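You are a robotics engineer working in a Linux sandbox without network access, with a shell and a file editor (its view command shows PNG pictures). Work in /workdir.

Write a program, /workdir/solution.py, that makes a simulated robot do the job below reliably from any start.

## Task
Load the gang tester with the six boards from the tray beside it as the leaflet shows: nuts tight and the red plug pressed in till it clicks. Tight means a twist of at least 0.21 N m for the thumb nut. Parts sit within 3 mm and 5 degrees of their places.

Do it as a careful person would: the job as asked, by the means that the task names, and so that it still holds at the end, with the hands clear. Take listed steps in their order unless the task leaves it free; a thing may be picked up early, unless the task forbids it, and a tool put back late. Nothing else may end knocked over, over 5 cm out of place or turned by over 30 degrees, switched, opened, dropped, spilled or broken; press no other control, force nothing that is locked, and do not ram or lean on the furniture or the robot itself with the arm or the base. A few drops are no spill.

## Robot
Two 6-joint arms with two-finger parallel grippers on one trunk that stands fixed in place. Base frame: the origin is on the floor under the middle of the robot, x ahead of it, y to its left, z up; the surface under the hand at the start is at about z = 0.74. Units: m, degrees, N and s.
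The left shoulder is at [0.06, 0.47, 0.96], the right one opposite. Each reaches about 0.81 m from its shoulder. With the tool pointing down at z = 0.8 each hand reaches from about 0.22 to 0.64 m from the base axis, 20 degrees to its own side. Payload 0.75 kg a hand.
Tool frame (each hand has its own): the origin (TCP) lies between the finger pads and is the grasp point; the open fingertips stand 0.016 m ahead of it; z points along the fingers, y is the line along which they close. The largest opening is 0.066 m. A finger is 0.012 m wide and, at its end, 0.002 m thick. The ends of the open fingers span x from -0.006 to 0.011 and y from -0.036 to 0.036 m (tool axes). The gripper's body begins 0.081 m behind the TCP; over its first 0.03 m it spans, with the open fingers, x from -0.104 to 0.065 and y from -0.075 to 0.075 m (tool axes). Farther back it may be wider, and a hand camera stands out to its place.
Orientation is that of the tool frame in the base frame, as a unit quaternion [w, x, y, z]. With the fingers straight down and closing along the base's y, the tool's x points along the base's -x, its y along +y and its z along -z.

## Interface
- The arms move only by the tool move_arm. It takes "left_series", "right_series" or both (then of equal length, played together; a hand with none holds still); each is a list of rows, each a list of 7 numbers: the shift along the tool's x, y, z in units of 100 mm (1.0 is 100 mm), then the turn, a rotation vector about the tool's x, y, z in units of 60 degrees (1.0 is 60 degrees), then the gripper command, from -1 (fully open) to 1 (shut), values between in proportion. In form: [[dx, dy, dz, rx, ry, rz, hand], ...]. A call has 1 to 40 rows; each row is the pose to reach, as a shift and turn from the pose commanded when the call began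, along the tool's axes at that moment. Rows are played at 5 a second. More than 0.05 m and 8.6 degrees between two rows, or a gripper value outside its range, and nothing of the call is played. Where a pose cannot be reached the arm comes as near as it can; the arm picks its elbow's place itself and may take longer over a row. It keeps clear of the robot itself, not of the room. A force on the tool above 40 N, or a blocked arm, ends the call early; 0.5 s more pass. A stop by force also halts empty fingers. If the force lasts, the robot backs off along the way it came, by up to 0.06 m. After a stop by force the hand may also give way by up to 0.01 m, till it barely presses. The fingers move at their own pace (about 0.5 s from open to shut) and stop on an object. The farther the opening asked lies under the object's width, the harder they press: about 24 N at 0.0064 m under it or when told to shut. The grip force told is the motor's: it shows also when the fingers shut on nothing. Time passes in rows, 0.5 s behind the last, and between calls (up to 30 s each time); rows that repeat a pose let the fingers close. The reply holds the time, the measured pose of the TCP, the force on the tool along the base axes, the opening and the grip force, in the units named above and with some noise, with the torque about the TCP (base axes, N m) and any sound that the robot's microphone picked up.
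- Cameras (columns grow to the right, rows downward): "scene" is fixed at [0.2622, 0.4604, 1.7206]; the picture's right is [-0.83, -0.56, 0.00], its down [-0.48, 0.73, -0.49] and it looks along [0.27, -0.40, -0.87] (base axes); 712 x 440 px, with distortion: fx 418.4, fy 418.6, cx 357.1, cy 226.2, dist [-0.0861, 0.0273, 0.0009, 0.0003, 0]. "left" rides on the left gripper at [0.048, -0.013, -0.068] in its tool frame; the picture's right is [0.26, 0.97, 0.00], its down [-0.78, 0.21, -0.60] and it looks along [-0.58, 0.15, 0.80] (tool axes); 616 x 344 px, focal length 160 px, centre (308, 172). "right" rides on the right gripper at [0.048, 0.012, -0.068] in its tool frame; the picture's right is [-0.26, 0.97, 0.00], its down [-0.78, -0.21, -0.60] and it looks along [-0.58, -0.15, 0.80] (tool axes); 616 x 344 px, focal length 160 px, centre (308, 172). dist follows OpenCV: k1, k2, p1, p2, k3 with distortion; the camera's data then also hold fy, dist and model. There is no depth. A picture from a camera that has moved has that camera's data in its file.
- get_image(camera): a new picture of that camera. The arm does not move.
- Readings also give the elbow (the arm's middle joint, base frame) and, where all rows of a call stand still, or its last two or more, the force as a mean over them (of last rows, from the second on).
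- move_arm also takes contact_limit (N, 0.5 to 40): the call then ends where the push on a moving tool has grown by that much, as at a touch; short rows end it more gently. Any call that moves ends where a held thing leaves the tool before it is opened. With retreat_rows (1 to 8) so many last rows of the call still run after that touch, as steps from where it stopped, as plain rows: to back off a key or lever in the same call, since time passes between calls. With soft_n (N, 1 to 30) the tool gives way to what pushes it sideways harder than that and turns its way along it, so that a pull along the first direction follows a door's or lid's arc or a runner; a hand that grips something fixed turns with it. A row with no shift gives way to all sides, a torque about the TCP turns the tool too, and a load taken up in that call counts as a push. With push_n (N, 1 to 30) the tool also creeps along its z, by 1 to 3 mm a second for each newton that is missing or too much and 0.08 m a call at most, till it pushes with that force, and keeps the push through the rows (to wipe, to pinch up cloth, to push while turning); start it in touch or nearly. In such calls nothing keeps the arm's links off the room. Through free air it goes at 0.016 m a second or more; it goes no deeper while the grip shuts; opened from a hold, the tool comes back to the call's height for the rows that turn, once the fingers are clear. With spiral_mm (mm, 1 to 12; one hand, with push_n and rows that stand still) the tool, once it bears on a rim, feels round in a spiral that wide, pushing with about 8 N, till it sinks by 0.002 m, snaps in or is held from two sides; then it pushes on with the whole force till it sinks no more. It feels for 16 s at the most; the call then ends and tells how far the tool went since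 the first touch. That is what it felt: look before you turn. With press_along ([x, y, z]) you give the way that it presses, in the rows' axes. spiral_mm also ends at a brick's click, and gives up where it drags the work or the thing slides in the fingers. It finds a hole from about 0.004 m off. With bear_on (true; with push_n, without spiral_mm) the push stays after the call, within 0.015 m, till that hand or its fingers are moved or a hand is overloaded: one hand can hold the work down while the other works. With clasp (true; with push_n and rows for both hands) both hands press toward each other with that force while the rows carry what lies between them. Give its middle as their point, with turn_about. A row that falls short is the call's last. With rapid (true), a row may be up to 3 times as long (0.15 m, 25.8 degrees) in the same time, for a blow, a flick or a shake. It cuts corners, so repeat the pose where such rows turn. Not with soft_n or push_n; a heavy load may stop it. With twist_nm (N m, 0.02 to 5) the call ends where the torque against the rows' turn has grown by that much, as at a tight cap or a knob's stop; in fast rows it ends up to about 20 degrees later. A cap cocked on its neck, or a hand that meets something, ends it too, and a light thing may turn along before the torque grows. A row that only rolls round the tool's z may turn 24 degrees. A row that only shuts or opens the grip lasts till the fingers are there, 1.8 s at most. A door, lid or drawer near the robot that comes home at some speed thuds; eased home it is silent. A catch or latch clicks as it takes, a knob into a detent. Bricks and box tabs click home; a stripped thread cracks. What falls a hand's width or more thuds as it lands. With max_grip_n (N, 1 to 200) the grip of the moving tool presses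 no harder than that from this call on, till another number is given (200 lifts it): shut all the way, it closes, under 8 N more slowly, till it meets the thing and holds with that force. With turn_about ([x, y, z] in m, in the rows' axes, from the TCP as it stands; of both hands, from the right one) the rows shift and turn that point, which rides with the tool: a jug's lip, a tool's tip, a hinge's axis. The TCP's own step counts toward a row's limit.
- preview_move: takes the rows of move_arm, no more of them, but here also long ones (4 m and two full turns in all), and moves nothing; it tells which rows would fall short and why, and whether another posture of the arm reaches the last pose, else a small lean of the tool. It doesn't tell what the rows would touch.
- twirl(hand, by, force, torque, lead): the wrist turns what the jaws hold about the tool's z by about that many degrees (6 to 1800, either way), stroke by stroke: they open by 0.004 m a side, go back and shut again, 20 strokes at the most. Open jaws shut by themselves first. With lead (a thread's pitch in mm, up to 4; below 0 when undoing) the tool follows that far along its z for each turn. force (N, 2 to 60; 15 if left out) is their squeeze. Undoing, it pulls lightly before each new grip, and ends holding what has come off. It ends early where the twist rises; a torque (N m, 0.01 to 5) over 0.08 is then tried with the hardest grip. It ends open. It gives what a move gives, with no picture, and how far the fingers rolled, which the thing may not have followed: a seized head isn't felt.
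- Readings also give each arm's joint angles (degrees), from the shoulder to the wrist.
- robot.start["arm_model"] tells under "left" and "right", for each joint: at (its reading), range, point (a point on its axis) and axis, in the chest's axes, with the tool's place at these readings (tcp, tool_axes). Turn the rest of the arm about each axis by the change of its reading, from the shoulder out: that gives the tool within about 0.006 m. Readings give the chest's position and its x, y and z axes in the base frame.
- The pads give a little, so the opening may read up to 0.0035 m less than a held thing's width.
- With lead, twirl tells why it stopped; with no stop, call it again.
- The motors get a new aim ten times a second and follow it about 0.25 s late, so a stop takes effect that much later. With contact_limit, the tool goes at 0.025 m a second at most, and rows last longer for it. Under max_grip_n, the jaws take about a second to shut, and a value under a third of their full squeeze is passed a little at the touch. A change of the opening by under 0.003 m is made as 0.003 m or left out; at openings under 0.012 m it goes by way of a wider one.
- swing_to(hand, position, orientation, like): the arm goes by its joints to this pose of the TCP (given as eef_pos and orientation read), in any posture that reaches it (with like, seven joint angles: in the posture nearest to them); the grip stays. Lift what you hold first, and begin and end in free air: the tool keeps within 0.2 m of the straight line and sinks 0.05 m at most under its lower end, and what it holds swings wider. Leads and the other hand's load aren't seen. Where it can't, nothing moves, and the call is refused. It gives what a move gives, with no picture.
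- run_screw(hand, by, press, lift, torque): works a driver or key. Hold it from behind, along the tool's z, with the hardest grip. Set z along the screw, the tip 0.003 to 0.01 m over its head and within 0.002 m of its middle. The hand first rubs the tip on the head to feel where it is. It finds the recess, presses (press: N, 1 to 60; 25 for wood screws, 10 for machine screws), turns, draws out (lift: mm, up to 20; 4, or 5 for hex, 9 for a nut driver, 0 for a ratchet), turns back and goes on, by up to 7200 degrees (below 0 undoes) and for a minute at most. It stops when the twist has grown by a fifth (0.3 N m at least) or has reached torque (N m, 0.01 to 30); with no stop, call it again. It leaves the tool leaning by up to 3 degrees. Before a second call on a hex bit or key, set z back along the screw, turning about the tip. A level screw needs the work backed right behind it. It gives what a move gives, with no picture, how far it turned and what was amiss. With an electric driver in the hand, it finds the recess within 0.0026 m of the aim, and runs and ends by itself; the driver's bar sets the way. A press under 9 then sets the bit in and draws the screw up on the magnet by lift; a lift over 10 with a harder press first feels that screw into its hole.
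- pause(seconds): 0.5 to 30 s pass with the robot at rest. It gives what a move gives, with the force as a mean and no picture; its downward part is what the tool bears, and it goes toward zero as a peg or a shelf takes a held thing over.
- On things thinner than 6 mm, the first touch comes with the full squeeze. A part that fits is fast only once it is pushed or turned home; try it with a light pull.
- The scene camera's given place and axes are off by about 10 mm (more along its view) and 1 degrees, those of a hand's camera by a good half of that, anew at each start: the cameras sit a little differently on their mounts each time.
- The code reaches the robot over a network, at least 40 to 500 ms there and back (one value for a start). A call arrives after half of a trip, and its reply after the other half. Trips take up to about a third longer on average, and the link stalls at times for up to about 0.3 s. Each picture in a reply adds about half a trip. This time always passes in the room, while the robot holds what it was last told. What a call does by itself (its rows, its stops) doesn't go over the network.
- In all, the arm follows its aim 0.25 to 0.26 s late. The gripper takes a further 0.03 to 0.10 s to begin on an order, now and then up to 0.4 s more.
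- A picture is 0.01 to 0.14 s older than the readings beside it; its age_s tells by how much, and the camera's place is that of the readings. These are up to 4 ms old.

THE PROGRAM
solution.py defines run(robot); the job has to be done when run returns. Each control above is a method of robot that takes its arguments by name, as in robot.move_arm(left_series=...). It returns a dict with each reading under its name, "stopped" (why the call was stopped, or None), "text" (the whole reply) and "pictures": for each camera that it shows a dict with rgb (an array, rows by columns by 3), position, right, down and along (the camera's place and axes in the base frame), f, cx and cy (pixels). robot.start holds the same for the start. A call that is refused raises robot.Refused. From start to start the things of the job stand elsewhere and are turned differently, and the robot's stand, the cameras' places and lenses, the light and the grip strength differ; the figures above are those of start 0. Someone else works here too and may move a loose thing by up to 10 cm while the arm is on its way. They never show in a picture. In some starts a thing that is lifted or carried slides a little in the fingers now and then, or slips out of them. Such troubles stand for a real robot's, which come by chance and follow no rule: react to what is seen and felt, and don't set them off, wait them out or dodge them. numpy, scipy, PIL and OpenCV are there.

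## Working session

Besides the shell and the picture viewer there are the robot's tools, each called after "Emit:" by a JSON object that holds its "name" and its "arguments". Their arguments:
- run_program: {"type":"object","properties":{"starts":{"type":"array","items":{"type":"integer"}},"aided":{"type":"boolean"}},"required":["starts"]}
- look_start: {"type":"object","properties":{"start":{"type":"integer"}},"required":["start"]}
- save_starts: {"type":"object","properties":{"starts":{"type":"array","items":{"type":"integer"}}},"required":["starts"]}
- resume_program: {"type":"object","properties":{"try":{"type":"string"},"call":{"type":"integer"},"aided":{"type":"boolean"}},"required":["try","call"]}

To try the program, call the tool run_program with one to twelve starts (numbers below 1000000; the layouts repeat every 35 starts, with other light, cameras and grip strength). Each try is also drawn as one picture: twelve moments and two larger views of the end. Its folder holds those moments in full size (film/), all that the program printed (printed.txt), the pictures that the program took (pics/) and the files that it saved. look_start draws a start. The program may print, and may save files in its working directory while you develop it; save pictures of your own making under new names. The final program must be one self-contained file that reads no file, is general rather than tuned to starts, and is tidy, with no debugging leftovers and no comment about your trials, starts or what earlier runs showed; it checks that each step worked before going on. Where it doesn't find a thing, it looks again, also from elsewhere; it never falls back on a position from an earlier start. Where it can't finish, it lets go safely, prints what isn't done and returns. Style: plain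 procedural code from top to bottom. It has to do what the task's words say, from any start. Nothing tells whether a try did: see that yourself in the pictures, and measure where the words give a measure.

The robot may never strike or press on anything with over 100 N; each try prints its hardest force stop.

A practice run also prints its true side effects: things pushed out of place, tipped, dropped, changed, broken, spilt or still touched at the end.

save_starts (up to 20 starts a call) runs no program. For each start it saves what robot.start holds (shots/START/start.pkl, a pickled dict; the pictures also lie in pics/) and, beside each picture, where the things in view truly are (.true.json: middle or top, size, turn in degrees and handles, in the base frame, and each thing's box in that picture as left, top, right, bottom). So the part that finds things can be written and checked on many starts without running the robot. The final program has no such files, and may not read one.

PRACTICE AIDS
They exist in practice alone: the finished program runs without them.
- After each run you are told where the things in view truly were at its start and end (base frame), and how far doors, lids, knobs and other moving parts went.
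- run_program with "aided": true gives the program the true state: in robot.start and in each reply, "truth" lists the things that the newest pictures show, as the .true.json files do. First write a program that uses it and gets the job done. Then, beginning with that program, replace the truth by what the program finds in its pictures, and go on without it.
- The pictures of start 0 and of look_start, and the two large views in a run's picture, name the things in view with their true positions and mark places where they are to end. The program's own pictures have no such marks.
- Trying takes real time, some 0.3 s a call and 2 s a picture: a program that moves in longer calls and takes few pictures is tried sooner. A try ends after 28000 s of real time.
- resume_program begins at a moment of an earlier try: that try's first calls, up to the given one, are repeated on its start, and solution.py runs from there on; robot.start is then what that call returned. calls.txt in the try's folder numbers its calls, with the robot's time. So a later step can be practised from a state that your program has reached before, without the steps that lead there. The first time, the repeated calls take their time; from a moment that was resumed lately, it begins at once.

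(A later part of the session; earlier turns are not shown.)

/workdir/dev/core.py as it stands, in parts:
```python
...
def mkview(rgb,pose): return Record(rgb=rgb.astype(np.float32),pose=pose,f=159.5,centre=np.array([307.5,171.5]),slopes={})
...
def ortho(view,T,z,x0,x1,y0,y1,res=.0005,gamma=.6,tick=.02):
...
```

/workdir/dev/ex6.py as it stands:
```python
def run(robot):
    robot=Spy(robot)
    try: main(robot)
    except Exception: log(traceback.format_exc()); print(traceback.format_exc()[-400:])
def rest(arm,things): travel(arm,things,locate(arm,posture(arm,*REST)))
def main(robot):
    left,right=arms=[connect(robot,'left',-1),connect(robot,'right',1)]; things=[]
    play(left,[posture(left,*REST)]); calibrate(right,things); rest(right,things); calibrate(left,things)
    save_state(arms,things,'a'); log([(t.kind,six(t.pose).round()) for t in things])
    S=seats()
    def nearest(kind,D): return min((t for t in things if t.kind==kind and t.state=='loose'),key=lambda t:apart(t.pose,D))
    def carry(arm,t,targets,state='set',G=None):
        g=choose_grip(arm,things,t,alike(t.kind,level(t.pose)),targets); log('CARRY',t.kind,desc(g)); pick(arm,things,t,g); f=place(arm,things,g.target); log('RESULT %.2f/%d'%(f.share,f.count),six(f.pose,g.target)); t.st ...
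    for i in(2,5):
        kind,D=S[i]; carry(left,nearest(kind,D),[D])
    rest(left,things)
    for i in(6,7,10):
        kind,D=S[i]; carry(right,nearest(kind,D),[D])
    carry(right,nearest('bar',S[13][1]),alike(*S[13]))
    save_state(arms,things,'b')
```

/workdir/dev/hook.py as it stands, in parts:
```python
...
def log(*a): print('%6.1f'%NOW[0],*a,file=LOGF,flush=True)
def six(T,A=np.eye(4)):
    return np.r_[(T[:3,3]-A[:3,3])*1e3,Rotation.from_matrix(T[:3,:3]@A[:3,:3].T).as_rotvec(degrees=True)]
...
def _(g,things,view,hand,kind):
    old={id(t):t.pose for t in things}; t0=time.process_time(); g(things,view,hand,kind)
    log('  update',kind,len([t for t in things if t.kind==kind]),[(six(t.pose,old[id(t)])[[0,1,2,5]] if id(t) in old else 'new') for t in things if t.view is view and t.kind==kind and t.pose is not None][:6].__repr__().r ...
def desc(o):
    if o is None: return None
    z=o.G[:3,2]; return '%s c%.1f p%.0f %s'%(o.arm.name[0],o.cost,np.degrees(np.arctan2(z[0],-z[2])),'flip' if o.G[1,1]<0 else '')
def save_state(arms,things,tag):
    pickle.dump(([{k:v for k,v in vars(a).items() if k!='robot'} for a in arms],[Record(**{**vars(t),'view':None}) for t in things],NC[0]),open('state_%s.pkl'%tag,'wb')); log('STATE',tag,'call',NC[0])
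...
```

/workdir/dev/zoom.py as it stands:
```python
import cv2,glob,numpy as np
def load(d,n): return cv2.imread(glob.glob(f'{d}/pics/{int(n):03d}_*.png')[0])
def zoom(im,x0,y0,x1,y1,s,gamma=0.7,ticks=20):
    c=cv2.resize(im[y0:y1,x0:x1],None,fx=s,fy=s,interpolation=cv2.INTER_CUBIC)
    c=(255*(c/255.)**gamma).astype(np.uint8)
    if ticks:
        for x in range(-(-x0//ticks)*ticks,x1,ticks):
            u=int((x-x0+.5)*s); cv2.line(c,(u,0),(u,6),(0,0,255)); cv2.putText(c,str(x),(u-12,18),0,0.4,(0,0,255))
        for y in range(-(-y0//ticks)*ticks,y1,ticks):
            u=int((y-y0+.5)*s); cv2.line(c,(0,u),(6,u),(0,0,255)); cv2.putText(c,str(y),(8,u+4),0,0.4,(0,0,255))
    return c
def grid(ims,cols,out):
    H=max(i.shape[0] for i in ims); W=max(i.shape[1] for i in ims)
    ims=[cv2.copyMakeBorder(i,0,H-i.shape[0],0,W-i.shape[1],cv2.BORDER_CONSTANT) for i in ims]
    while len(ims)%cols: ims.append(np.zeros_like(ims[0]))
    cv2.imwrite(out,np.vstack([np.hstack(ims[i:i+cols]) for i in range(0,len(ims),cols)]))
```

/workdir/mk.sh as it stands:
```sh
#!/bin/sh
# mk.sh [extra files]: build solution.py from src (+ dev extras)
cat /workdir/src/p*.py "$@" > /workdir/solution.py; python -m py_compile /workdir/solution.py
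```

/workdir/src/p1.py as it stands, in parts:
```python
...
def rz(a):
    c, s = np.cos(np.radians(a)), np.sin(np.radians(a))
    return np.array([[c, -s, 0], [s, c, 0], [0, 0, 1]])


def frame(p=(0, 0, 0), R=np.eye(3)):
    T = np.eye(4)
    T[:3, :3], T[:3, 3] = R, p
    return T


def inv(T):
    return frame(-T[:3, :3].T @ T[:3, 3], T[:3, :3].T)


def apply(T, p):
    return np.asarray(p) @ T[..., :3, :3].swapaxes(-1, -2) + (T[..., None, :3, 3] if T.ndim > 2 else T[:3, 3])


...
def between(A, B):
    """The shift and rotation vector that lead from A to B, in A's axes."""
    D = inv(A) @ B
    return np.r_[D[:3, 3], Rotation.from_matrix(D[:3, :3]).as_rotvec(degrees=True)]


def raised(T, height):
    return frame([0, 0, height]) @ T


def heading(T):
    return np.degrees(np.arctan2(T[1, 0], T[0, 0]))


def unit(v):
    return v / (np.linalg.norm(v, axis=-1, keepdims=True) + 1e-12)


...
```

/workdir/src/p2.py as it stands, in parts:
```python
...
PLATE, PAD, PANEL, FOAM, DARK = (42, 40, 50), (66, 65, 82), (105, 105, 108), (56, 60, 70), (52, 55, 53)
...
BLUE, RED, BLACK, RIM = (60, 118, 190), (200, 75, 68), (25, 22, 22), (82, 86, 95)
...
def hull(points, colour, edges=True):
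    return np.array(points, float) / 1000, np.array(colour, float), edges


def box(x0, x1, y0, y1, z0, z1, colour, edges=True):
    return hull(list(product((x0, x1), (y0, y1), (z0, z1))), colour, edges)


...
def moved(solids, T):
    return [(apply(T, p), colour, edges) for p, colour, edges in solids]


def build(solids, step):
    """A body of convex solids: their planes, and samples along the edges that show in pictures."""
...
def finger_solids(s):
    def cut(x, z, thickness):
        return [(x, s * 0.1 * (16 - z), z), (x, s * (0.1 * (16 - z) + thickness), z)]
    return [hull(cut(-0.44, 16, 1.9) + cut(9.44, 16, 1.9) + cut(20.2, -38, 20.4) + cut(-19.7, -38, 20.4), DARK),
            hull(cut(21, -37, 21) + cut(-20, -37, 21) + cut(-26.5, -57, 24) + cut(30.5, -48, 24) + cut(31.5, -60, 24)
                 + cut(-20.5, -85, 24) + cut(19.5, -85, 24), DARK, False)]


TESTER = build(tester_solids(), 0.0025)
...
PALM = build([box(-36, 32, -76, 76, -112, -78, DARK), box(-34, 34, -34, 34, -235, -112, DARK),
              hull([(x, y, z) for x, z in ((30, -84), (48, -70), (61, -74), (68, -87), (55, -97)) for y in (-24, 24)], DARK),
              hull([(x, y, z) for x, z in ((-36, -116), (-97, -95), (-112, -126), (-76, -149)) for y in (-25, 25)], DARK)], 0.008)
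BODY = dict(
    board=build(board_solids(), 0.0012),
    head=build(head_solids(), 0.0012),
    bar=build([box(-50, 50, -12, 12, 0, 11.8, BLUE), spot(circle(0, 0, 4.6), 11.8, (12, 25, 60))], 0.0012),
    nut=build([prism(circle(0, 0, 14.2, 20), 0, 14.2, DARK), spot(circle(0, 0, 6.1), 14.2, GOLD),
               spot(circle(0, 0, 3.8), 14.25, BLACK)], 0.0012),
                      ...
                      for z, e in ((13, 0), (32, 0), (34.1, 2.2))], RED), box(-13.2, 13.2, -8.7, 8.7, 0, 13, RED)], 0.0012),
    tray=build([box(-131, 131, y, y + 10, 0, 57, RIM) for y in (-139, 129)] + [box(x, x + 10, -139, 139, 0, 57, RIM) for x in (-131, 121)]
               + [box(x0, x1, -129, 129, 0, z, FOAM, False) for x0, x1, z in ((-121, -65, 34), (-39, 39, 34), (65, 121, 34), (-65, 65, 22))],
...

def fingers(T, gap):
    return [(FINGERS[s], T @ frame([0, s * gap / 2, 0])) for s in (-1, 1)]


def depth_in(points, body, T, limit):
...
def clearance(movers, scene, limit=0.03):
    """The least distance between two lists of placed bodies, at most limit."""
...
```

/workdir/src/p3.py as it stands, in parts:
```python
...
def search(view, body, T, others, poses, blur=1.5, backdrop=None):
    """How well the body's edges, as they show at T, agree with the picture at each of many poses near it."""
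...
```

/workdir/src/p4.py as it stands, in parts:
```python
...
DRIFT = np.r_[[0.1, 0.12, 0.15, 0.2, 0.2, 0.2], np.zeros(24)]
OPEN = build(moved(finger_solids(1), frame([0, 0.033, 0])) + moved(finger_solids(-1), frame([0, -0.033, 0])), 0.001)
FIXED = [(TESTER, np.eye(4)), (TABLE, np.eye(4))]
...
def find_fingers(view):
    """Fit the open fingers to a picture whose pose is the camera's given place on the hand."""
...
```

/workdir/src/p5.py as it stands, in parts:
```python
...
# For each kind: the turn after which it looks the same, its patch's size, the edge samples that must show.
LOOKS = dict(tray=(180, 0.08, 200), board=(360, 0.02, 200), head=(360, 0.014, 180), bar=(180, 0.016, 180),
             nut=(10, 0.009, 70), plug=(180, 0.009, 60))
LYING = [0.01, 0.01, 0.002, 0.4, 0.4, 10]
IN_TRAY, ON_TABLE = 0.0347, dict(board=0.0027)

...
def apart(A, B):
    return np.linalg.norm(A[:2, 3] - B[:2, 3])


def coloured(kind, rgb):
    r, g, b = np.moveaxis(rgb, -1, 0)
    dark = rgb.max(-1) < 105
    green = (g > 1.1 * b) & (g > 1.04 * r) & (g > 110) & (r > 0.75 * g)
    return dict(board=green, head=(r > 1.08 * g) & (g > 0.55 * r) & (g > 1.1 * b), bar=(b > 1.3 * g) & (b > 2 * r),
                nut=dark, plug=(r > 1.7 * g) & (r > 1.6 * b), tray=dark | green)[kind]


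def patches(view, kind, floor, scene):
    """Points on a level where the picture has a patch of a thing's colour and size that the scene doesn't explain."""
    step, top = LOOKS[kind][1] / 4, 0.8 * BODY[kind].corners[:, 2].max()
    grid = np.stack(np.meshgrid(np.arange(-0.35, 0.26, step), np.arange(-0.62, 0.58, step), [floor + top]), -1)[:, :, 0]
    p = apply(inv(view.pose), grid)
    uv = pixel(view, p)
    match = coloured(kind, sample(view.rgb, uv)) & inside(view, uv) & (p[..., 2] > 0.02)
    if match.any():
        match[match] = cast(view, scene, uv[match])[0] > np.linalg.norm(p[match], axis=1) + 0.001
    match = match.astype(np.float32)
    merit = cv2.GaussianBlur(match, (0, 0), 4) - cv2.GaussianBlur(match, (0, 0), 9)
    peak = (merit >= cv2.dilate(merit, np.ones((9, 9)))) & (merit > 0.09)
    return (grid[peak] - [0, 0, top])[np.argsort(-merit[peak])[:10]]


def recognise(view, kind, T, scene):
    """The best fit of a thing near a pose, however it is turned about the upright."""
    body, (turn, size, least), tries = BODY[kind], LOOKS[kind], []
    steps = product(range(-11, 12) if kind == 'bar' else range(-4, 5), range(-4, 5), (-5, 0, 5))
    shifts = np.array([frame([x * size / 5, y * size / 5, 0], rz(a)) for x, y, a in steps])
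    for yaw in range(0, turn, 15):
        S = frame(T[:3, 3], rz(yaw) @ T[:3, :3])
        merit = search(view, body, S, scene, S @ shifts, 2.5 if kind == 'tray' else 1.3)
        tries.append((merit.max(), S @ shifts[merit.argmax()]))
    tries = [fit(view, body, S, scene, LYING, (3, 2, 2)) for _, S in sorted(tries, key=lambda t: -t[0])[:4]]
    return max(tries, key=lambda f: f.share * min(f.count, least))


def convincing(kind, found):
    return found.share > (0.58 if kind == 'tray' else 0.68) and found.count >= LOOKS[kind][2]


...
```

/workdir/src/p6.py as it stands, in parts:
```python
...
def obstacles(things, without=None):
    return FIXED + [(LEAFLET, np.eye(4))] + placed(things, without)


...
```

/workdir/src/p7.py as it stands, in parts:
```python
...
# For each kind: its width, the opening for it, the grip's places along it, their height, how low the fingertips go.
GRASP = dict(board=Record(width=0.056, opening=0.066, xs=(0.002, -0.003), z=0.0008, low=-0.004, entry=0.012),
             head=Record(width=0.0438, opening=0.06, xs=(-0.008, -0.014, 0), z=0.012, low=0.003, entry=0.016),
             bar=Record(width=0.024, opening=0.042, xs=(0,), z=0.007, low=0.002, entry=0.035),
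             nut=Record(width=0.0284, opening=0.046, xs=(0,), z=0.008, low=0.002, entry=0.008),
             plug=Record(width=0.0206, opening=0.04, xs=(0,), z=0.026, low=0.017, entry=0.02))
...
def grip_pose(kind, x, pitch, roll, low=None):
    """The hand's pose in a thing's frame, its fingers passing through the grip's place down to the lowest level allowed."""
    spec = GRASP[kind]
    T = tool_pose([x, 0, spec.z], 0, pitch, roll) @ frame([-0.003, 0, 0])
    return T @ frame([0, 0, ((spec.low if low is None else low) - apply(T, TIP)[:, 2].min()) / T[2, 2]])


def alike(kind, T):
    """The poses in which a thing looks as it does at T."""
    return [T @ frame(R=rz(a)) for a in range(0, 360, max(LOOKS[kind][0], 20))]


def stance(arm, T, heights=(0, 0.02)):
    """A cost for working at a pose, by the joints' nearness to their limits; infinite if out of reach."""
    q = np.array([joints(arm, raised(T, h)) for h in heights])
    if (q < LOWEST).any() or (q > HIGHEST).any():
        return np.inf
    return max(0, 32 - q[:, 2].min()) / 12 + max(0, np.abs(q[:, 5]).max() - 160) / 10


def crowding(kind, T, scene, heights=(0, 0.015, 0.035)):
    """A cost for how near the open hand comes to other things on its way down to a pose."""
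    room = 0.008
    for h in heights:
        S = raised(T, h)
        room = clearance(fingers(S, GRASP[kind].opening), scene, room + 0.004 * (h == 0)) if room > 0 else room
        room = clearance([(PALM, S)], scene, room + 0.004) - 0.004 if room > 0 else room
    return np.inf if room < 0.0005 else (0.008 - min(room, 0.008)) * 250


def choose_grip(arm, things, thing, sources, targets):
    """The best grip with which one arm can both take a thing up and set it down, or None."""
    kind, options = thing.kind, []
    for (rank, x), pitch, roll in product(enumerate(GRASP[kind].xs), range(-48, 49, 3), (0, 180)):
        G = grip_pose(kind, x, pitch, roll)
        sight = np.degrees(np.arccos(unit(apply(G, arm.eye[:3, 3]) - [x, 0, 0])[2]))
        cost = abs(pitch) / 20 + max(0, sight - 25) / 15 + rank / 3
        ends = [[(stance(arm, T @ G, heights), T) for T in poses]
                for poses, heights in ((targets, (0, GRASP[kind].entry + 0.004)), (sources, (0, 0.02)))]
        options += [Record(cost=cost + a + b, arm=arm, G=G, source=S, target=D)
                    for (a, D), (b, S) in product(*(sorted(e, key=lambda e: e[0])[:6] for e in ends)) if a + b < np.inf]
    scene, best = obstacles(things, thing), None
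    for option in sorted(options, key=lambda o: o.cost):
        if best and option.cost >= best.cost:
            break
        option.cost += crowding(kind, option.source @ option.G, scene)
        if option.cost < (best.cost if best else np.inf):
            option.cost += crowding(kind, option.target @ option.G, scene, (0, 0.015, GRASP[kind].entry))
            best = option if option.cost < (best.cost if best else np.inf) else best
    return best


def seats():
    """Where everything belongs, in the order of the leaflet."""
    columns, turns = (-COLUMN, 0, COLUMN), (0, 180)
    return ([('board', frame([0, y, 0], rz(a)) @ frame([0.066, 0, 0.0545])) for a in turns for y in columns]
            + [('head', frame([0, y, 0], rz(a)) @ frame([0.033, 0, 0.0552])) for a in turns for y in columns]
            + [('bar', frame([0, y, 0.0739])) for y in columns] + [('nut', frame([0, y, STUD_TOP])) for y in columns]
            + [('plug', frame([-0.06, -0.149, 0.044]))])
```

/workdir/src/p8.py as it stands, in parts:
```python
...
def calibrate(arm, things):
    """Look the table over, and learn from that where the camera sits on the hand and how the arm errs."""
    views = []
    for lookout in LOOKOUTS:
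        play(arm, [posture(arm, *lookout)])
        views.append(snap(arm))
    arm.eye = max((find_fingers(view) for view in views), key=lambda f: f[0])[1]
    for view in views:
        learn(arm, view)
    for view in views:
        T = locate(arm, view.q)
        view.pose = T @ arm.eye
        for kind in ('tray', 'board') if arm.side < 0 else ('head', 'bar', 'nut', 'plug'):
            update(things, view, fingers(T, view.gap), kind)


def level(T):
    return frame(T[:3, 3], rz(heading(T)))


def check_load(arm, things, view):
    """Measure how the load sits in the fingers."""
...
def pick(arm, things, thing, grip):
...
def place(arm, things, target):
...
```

View /workdir/v/a.png

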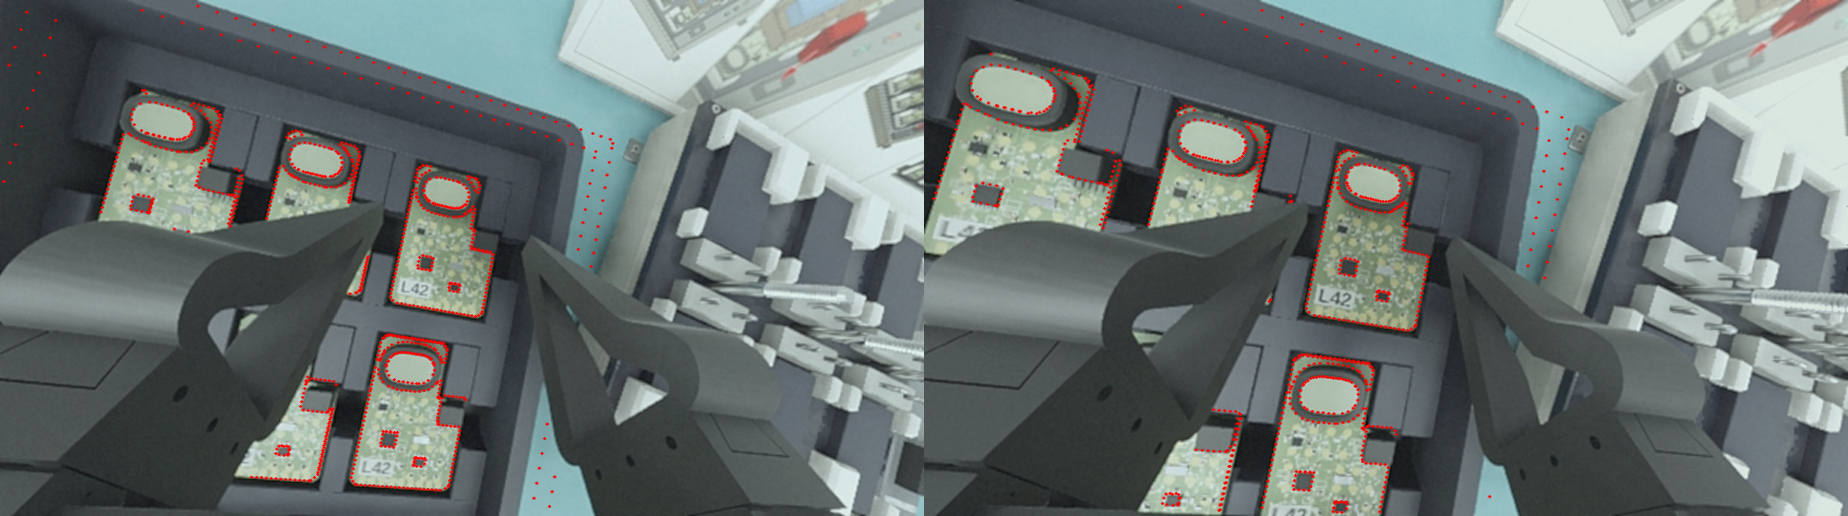

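View /workdir/runs/010_start2/film.png

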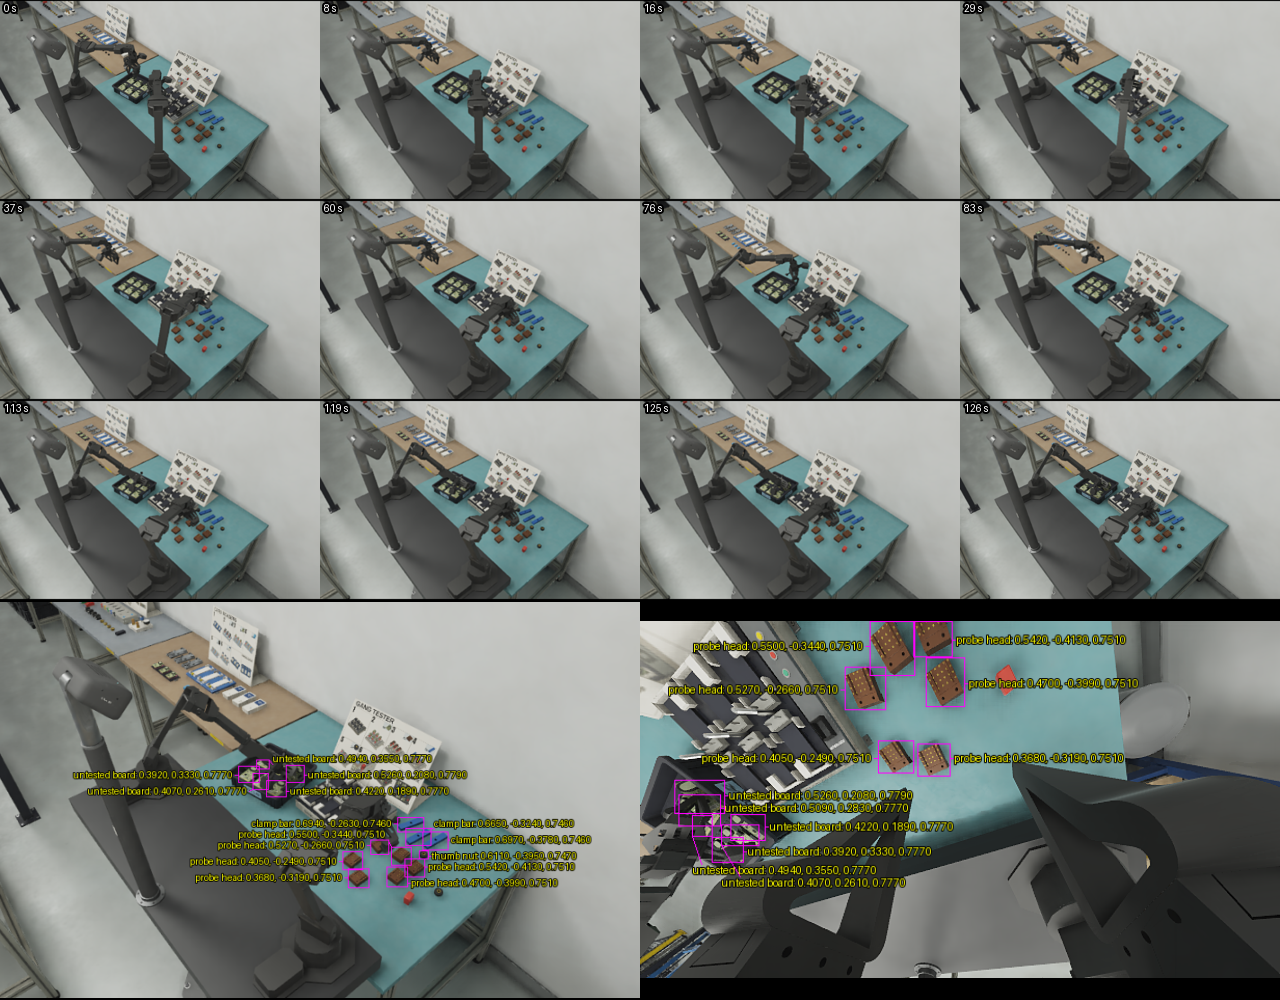

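```bash
cd /workdir; cat >> dev/core.py <<'EOF'
def lv(run,k):
    d=pickle.load(open(glob.glob(f'/workdir/runs/{run}*/views/{k}.pkl')[0],'rb')); v=mkview(d['rgb'],d['pose']); v.d=Record(**d); return v
EOF
python - <<'EOF'
exec(open('/workdir/dev/core.py').read())
V=pickle.load(open('dev/views.pkl','rb')); ims=[]
v=lv('010_start2',2); b=[T for k,s,T in v.d.things if k=='board']; T=frame([*np.mean([x[:2,3] for x in b],0),0],rz(np.mean([heading(x) for x in b]))); print(T[:3,3]*1e3,heading(T),[six[2,3] for six in b],[(t[2][:3,3]*1e3) for t in v.d.things if t[0]=='tray'])
for z in(.057,.067):
    for w in (v,V[2,'left'][0],V[2,'right'][0]): ims.append(ortho(w,T,z,-.16,.16,-.16,.16,.00055))
grid(ims,3,'v/a.png')
EOF
```

```text
[-107.29  315.6     0.  ] 11.374831677030485 [np.float64(0.03654978581915375), np.float64(0.03644383526473512), np.float64(0.03640566356576561), np.float64(0.03656800716512529), np.float64(0.036573868496137266), np.float64(0.03572543293989778)] [array([-104.39,  300.21,    0.64])]
```

View /workdir/v/a.png

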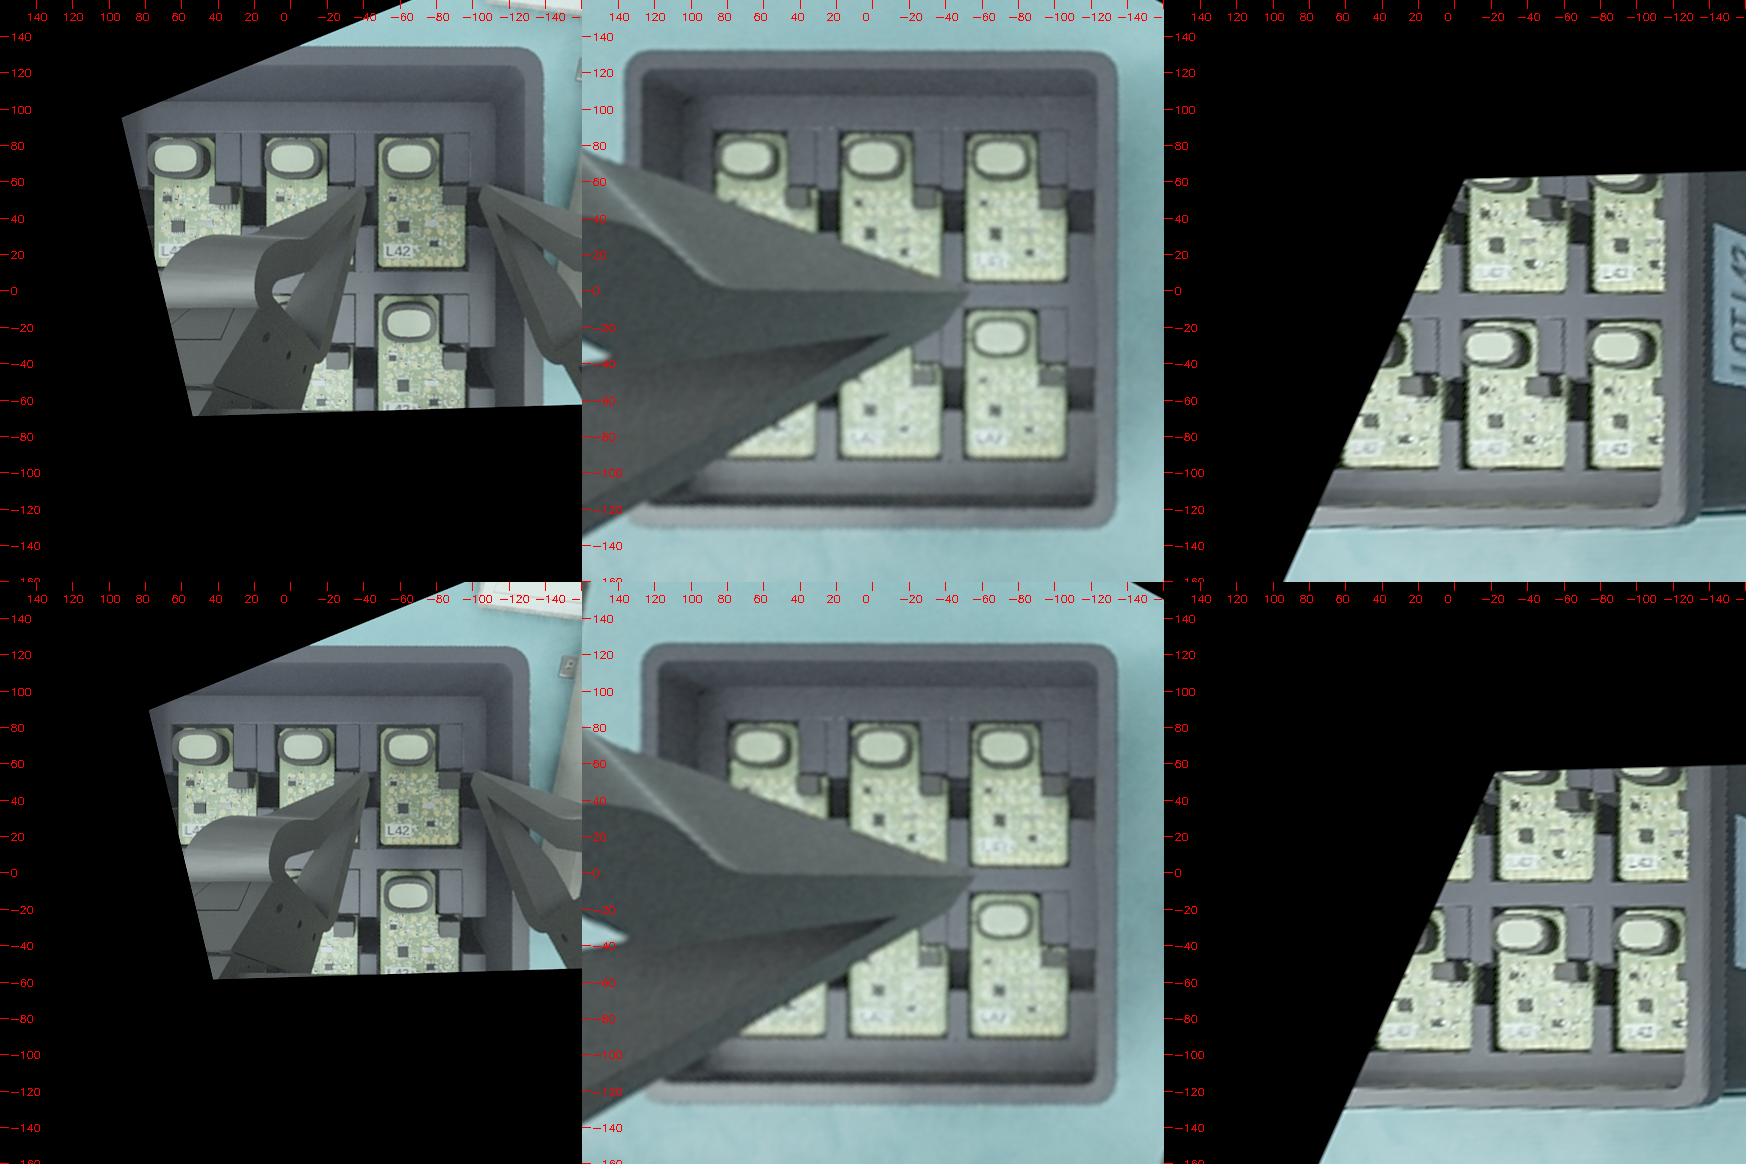

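```bash
cd /workdir; python - <<'EOF'
s=open('src/p2.py').read()
a=s.index("    tray=build("); b=s.index("\n\n\ndef fingers")
s=s[:a]+"""    tray=build([box(-129.5, 129.5, y, y + 10, 0, 62, RIM) for y in (-135, 125)]
               + [box(x, x + 10, -135, 135, 0, 62, RIM) for x in (-129.5, 119.5)]
               + [box(x0, x1, -125, 125, 0, z, FOAM, False) for x0, x1, z in ((-120, -66, 35), (-39, 39, 35), (65, 120, 35), (-66, 65, 22))],
               0.004))
POCKETS = [frame([x, y, 0]) for x in (-0.052, 0.052) for y in (-0.0737, 0, 0.0737)]"""+s[b:]
open('src/p2.py','w').write(s)
s=open('src/p5.py').read()
s=s.replace("dict(tray=(180, 0.08, 200), board=(360, 0.02, 200), head=(360, 0.014, 180), bar=(180, 0.016, 180),\n             nut=(10, 0.009, 70), plug=(180, 0.009, 60))",
"dict(board=(360, 0.02, 200), head=(360, 0.014, 180), bar=(180, 0.016, 180), nut=(10, 0.009, 70), plug=(180, 0.009, 60))")
s=s.replace("0.0347, dict(board=0.0027)","0.036, dict(board=0.004)")
a=s.index("    dark = rgb.max(-1) < 105"); b=s.index("\n\n\ndef patches")
s=s[:a]+"""    return dict(board=(g > 1.1 * b) & (g > 1.04 * r) & (g > 110) & (r > 0.75 * g), head=(r > 1.08 * g) & (g > 0.55 * r) & (g > 1.1 * b),
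                bar=(b > 1.3 * g) & (b > 2 * r), nut=rgb.max(-1) < 105, plug=(r > 1.7 * g) & (r > 1.6 * b))[kind]"""+s[b:]
s=s.replace(", 2.5 if kind == 'tray' else 1.3)",", 1.3)").replace("found.share > (0.58 if kind == 'tray' else 0.68)","found.share > 0.68")
s=s.replace('''def coloured(''','''def level(T):
    return frame(T[:3, 3], rz(heading(T)))


def coloured(''')
s+='''    if kind == 'board':
        update_tray(things, view, hand)


def update_tray(things, view, hand):
    """Put the tray where its pockets hold the boards that lie at its height, and its rim fits the picture."""
    boards = [t for t in things if t.kind == 'board' and t.state == 'loose' and abs(t.pose[2, 3] - IN_TRAY) < 0.008]
    fresh = [t for t in boards if t.view is view]
    if fresh:
        T = level(max(fresh, key=lambda t: t.merit).pose)
        poses = [raised(T, -T[2, 3]) @ inv(pocket) for pocket in POCKETS]
        trays = [t for t in things if t.kind == 'tray']
        merit = [sum(apart(P @ pocket, t.pose) < 0.01 for pocket, t in product(POCKETS, boards))
                 + search(view, BODY['tray'], P, FIXED + hand, [P], 2.5)[0] + 0.2 * any(apart(P, t.pose) < 0.01 for t in trays) for P in poses]
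        things[:] = [t for t in things if t.kind != 'tray'] + [Record(kind='tray', state='fixed', merit=1, view=view, pose=poses[np.argmax(merit)])]
'''
open('src/p5.py','w').write(s)
s=open('src/p8.py').read()
s=s.replace('''def level(T):
    return frame(T[:3, 3], rz(heading(T)))


''','').replace("('tray', 'board') if","('board',) if")
open('src/p8.py','w').write(s)
EOF
python - <<'EOF'
exec(open('/workdir/dev/core.py').read())
v=lv('010_start2',2); things=[Record(kind=k,state=s,pose=T,merit=1,view=v) for k,s,T in v.d.things]
update_tray(things,v,fingers(v.d.T,.066)); T=things[-1].pose; print(T[:3,3]*1e3)
for h in(0,.003,.006,.009,.012,.015): 
    S=raised(v.d.T,-h); print(h,[round(clearance([m],[(BODY['tray'],T)])*1e3,1) for m in fingers(S,.066)+[(PALM,S)]])
A,things,_=pickle.load(open('runs/010_start2/state_a.pkl','rb')); arm=Record(**A[0]); things=[t for t in things if t.kind!='tray']+[Record(kind='tray',state='f',pose=T)]
for t in things:
    if t.kind=='board':
        print((inv(T)@t.pose)[:2,3],[ (p,r) for r in(0,180) for p in range(-48,49,6) if stance(arm,t.pose@grip_pose('board',.002,p,r))<9 and crowding('board',t.pose@grip_pose('board',.002,p,r),obstacles(things,t))<9])
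EOF
```

```text
[-107.36  315.76    0.  ]
0 [np.float64(15.7), np.float64(5.4), np.float64(19.8)]
0.003 [np.float64(12.7), np.float64(4.3), np.float64(16.8)]
0.006 [np.float64(10.5), np.float64(2.6), np.float64(13.8)]
0.009 [np.float64(9.4), np.float64(1.2), np.float64(13.7)]
0.012 [np.float64(7.1), np.float64(-0.3), np.float64(11.4)]
0.015 [np.float64(5.3), np.float64(-1.8), np.float64(8.4)]
[-0.05 -0.07] [(-18, 0), (-12, 0), (-6, 0), (0, 0), (6, 0), (12, 0), (18, 0), (24, 0), (-24, 180), (-18, 180), (-12, 180), (-6, 180), (0, 180), (6, 180), (12, 180), (18, 180)]
[-0.05  0.  ] [(-36, 0), (-30, 0), (-24, 0), (-18, 0), (-12, 0), (-6, 0), (0, 0), (6, 0), (12, 0), (18, 0), (24, 0), (30, 0), (36, 0), (42, 0), (48, 0), (-48, 180), (-42, 180), (-36, 180), (-30, 180), (-24, 180), (-18, 180), (-12, 180), (-6, 180), (0, 180), (6, 180), (12, 180), (18, 180), (24, 180), (30, 180), (36, 180), (42, 180)]
[ 0.05 -0.07] [(-24, 0), (-18, 0), (-12, 0), (-6, 0), (0, 0), (6, 0), (12, 0), (18, 0), (24, 0), (-24, 180), (-18, 180), (-12, 180), (-6, 180), (0, 180), (6, 180), (12, 180), (18, 180), (24, 180)]
[-0.05  0.07] [(-18, 0), (-12, 0), (-6, 0), (0, 0), (6, 0), (12, 0), (18, 0), (24, 0), (-24, 180), (-18, 180), (-12, 180), (-6, 180), (0, 180), (6, 180), (12, 180), (18, 180), (24, 180)]
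[ 0.05 -0.  ] [(-42, 0), (-36, 0), (-30, 0), (-24, 0), (-18, 0), (-12, 0), (-6, 0), (0, 0), (6, 0), (12, 0), (18, 0), (24, 0), (30, 0), (36, 0), (42, 0), (48, 0), (-42, 180), (-36, 180), (-30, 180), (-24, 180), (-18, 180), (-12, 180), (-6, 180), (0, 180), (6, 180), (12, 180), (18, 180), (24, 180), (30, 180), (36, 180)]
[0.05 0.07] [(-18, 0), (-12, 0), (-6, 0), (0, 0), (6, 0), (12, 0), (18, 0), (24, 0), (-24, 180), (-18, 180), (-12, 180), (-6, 180), (0, 180), (6, 180), (12, 180), (18, 180), (24, 180)]
```

```bash
cd /workdir; python - <<'EOF'
s=open('src/p2.py').read()
a=s.index("            hull(cut(21, -37, 21)"); b=s.index("\n\n\nTESTER")
s=s[:a]+"""            hull(cut(14, -10, 12.5) + cut(-10, -10, 12.5) + cut(21, -37, 25) + cut(-20, -37, 25) + cut(-26.5, -57, 28)
                 + cut(30.5, -48, 27) + cut(31.5, -60, 28) + cut(-20.5, -85, 26) + cut(19.5, -85, 26), DARK, False)]"""+s[b:]
open('src/p2.py','w').write(s)
s=open('src/p4.py').read()
s=s.replace("OPEN = build(moved(finger_solids(1), frame([0, 0.033, 0])) + moved(finger_solids(-1), frame([0, -0.033, 0])), 0.001)",
"OPEN = build([moved(finger_solids(s), frame([0, 0.033 * s, 0]))[0] for s in (-1, 1)], 0.001)")
open('src/p4.py','w').write(s)
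s=open('src/p7.py').read()
a=s.index("def choose_grip"); b=s.index("def seats")
s=s[:a]+'''def choose_grip(arms, things, kind, sources, targets):
    """The best way for one arm to take one of the sources, each a thing and its pose, to one of the targets, or None."""
    spec, options = GRASP[kind], []
    for arm, (rank, x), pitch, roll in product(arms, enumerate(spec.xs), range(-48, 49, 3), (0, 180)):
        G = grip_pose(kind, x, pitch, roll)
        sight = np.degrees(np.arccos(unit(apply(G, arm.eye[:3, 3]) - [x, 0, 0])[2]))
        cost = abs(pitch) / 20 + max(0, sight - 25) / 15 + rank / 3
        ends = [Record(cost=stance(arm, D @ G, (0, spec.entry + 0.004)), pose=D, heights=(0, 0.015, spec.entry), thing=None) for D in targets]
        if min(end.cost for end in ends) < np.inf:
            starts = [Record(cost=stance(arm, S @ G), pose=S, heights=(0, 0.015, 0.035), thing=thing) for thing, S in sources]
            options += [Record(cost=cost + a.cost + b.cost, arm=arm, G=G, ends=(a, b), thing=a.thing, source=a.pose, target=b.pose)
                        for a, b in product(starts, ends) if a.cost + b.cost < np.inf]
    best = Record(cost=np.inf)
    for option in sorted(options, key=lambda o: o.cost):
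        for end in option.ends:
            if option.cost < best.cost:
                if not hasattr(end, 'crowding'):
                    end.crowding = crowding(kind, end.pose @ option.G, obstacles(things, end.thing), end.heights)
                option.cost += end.crowding
        best = option if option.cost < best.cost else best
    return best if best.cost < np.inf else None


'''+s[b:]
s=s.replace("heights=(0, 0.015, 0.035)):","heights):").replace("z=0.0008, low=-0.004","z=0.0008, low=-0.005").replace("frame([0.066, 0, 0.0545])","frame([0.066, 0, 0.0555])")
open('src/p7.py','w').write(s)
s=open('dev/ex6.py').read()
a=s.index("    def nearest")
s=s[:a]+'''    def carry(arm,kind,targets,state='set'):
        t0=time.process_time()
        g=choose_grip([arm],things,kind,[(t,S) for t in things if t.kind==kind and t.state=='loose' for S in alike(kind,level(t.pose))],targets); log('CARRY',kind,desc(g),time.process_time()-t0)
        if g is None: return
        t=g.thing; pick(arm,things,t,g); f=place(arm,things,g.target); log('RESULT %.2f/%d'%(f.share,f.count),six(f.pose,g.target)); t.state=state
    for i in(2,4,5): carry(left,'board',[S[i][1]])
    rest(left,things)
    for i in(6,7,10): carry(right,'head',[S[i][1]])
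    carry(right,'bar',alike(*S[13]))
    save_state(arms,things,'b')
'''
open('dev/ex6.py','w').write(s)
s=open('dev/hook.py').read()
s=s.replace("    log('  update',kind","    if NV[0]: log('  update',kind").replace("for t in things if t.view is view and t.kind==kind and t.pose is not None][:6]","for t in sorted([t for t in things if t.view is view and t.kind==kind and t.pose is not None],key=lambda t:-t.merit)][:2]")
open('dev/hook.py','w').write(s)
EOF
python - <<'EOF'
exec(open('/workdir/dev/core.py').read())
V=pickle.load(open('dev/views.pkl','rb')); E=pickle.load(open('dev/eyes.pkl','rb'))
for (n,h),vs in V.items():
    for v in vs[:2]:
        v.pose=E[n,h][0]; sh,e=find_fingers(v); print(n,h,round(sh,2),between(E[n,h][1],e)*[1e3,1e3,1e3,1,1,1])
EOF
./mk.sh dev/hook.py dev/ex6.py
```

```text
2 left 0.55 [-0.02 -0.09  0.12 -0.02  0.01 -0.05]
2 left 0.51 [-0.03 -0.13  0.08 -0.02  0.01 -0.12]
2 right 0.61 [ 0.08 -0.26  0.38 -0.07 -0.02  0.08]
2 right 0.64 [ 0.01 -0.18  0.26 -0.05  0.    0.03]
6 left 0.49 [-0.01 -0.12  0.36  0.03  0.03  0.09]
6 left 0.47 [-0.01 -0.21  0.6   0.02  0.01  0.07]
6 right 0.6 [-0.01 -0.02  0.02  0.   -0.    0.  ]
6 right 0.69 [-0.   -0.02  0.03 -0.    0.    0.  ]
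9 left 0.55 [-0.02 -0.08  0.05 -0.03  0.01 -0.01]
9 left 0.46 [-0.03 -0.14  0.   -0.09  0.02 -0.07]
9 right 0.58 [-0.03  0.   -0.03 -0.    0.01 -0.02]
9 right 0.66 [ 0.   -0.03  0.05 -0.   -0.01 -0.01]
15 left 0.55 [ 0.04  0.05 -0.18 -0.01 -0.02 -0.03]
15 left 0.43 [ 0.06  0.03 -0.43 -0.02 -0.04 -0.13]
15 right 0.57 [ 0.07 -0.08  0.27  0.01 -0.03 -0.02]
15 right 0.63 [ 0.   -0.12  0.17 -0.04 -0.    0.01]
```

```bash
cd /workdir; python - <<'EOF'
s=open('src/p2.py').read()
a=s.index("            hull(cut(14, -10, 12.5)"); b=s.index("\n\n\nTESTER")
s=s[:a]+"""            hull(cut(21, -37, 21) + cut(-20, -37, 21) + cut(-26.5, -57, 24) + cut(30.5, -48, 24) + cut(31.5, -60, 24)
                 + cut(-20.5, -85, 24) + cut(19.5, -85, 24), DARK, False),
            hull(cut(13, -10, 12.5) + cut(-9, -10, 12.5) + cut(19, -37, 25) + cut(-19, -37, 25) + cut(-20, -70, 29) + cut(20, -70, 29),
                 DARK, False)]"""+s[b:]
open('src/p2.py','w').write(s)
s=open('src/p4.py').read()
s=s.replace("OPEN = build([moved(finger_solids(s), frame([0, 0.033 * s, 0]))[0] for s in (-1, 1)], 0.001)",
"OPEN = build([solid for s in (-1, 1) for solid in moved(finger_solids(s)[:2], frame([0, 0.033 * s, 0]))], 0.001)")
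open('src/p4.py','w').write(s)
EOF
./mk.sh dev/hook.py dev/ex6.py
```

```text
(no output)
```

Emit:
{"name": "run_program", "arguments": {"starts": [2,9], "aided": true}}

```text
start 2: the program ran to its end; ended at 399 s after 167 calls; force stops 0; side effects: none; picture: runs/011_start2/film.png
truly, at the start (base frame, m): untested board middle [0.487, 0.367, 0.777], turned -79.0 degrees; probe head middle [0.405, -0.249, 0.751], turned -87.0 degrees; untested board middle [0.502, 0.295, 0.777], turned -79.0 degrees; probe head middle [0.368, -0.319, 0.751], turned -91.0 degrees; untested board middle [0.516, 0.223, 0.777], turned -79.0 degrees; probe head middle [0.47, -0.399, 0.751], turned -87.0 degrees; untested board middle [0.385, 0.347, 0.777], turned -79.0 degrees; probe head middle [0.527, -0.266, 0.751], turned -100.0 degrees; untested board middle [0.4, 0.275, 0.777], turned -79.0 degrees; probe head middle [0.55, -0.344, 0.751], turned -86.0 degrees; untested board middle [0.414, 0.203, 0.777], turned -79.0 degrees; probe head middle [0.542, -0.413, 0.751], turned -93.0 degrees; clamp bar middle [0.694, -0.263, 0.746], turned -106.0 degrees; clamp bar middle [0.665, -0.324, 0.746], turned -98.0 degrees; clamp bar middle [0.697, -0.378, 0.746], turned -97.0 degrees; thumb nut middle [0.611, -0.395, 0.747], turned -97.0 degrees
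truly, at the end (base frame, m): untested board middle [0.495, 0.052, 0.8], turned 89.0 degrees; probe head middle [0.592, -0.03, 0.807], turned -90.0 degrees; untested board middle [0.493, -0.031, 0.797], turned 90.0 degrees; probe head middle [0.597, -0.109, 0.811], turned -89.0 degrees; untested board middle [0.516, 0.223, 0.777], turned -79.0 degrees; probe head middle [0.47, -0.399, 0.751], turned -87.0 degrees; untested board middle [0.386, 0.347, 0.777], turned -79.0 degrees; probe head middle [0.527, -0.266, 0.751], turned -100.0 degrees; untested board middle [0.625, 0.051, 0.797], turned -90.0 degrees; probe head middle [0.55, -0.344, 0.751], turned -86.0 degrees; untested board middle [0.414, 0.202, 0.777], turned -79.0 degrees; probe head middle [0.525, -0.03, 0.809], turned 90.0 degrees; clamp bar middle [0.694, -0.263, 0.746], turned -106.0 degrees; clamp bar middle [0.665, -0.324, 0.746], turned -98.0 degrees; clamp bar middle [0.697, -0.378, 0.746], turned -97.0 degrees; thumb nut middle [0.611, -0.395, 0.747], turned -97.0 degrees
)
    ~~~~~^^^^^^^^^^^^^^^^^^^^^^^^^^^
  File "solution.py", line 909, in carry
    t=g.thing; pick(arm,things,t,g); f=place(arm,things,g.target); log('RESULT %.2f/%d'%(f.share,f.count),six(f.pose,g.target)); t.state=state
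               ~~~~^^^^^^^^^^^^^^^^
  File "solution.py", line 809, in pick
    raise Trouble('the thing is not where it was')
<run_path>.Trouble: the thing is not where it was

start 9: the program ran to its end; ended at 346 s after 138 calls; force stops 0; side effects: none; picture: runs/011_start9/film.png
truly, at the start (base frame, m): untested board middle [0.555, 0.354, 0.777], turned -115.0 degrees; probe head middle [0.388, -0.248, 0.751], turned -102.0 degrees; untested board middle [0.524, 0.287, 0.777], turned -115.0 degrees; probe head middle [0.438, -0.326, 0.751], turned -126.0 degrees; untested board middle [0.493, 0.22, 0.777], turned -115.0 degrees; probe head middle [0.384, -0.411, 0.751], turned -75.0 degrees; untested board middle [0.46, 0.397, 0.777], turned -115.0 degrees; probe head middle [0.549, -0.244, 0.751], turned -94.0 degrees; untested board middle [0.429, 0.33, 0.777], turned -115.0 degrees; probe head middle [0.573, -0.335, 0.751], turned -84.0 degrees; untested board middle [0.399, 0.263, 0.777], turned -115.0 degrees; probe head middle [0.508, -0.406, 0.751], turned -118.0 degrees; clamp bar middle [0.646, -0.262, 0.746], turned -77.0 degrees; clamp bar middle [0.696, -0.329, 0.746], turned -94.0 degrees; clamp bar middle [0.67, -0.386, 0.746], turned -84.0 degrees; thumb nut middle [0.616, -0.437, 0.747], turned -79.0 degrees
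truly, at the end (base frame, m): untested board middle [0.555, 0.354, 0.777], turned -115.0 degrees; probe head middle [0.592, -0.03, 0.807], turned -90.0 degrees; untested board middle [0.493, 0.052, 0.797], turned 90.0 degrees; probe head middle [0.592, -0.112, 0.807], turned -90.0 degrees; untested board middle [0.493, 0.22, 0.777], turned -115.0 degrees; probe head middle [0.524, -0.03, 0.813], turned 90.0 degrees; untested board middle [0.46, 0.397, 0.777], turned -115.0 degrees; probe head middle [0.549, -0.244, 0.751], turned -94.0 degrees; untested board middle [0.494, -0.031, 0.8], turned 90.0 degrees; probe head middle [0.573, -0.335, 0.751], turned -84.0 degrees; untested board middle [0.399, 0.263, 0.777], turned -115.0 degrees; probe head middle [0.508, -0.406, 0.751], turned -118.0 degrees; clamp bar middle [0.646, -0.262, 0.746], turned -77.0 degrees; clamp bar middle [0.696, -0.329, 0.746], turned -94.0 degrees; clamp bar middle [0.67, -0.386, 0.746], turned -84.0 degrees; thumb nut middle [0.708, -0.458, 0.747], turned -82.0 degrees
)
    ~~~~~^^^^^^^^^^^^^^^^^^^^^^^^^^^
  File "solution.py", line 909, in carry
    t=g.thing; pick(arm,things,t,g); f=place(arm,things,g.target); log('RESULT %.2f/%d'%(f.share,f.count),six(f.pose,g.target)); t.state=state
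               ~~~~^^^^^^^^^^^^^^^^
  File "solution.py", line 809, in pick
    raise Trouble('the thing is not where it was')
<run_path>.Trouble: the thing is not where it was
```

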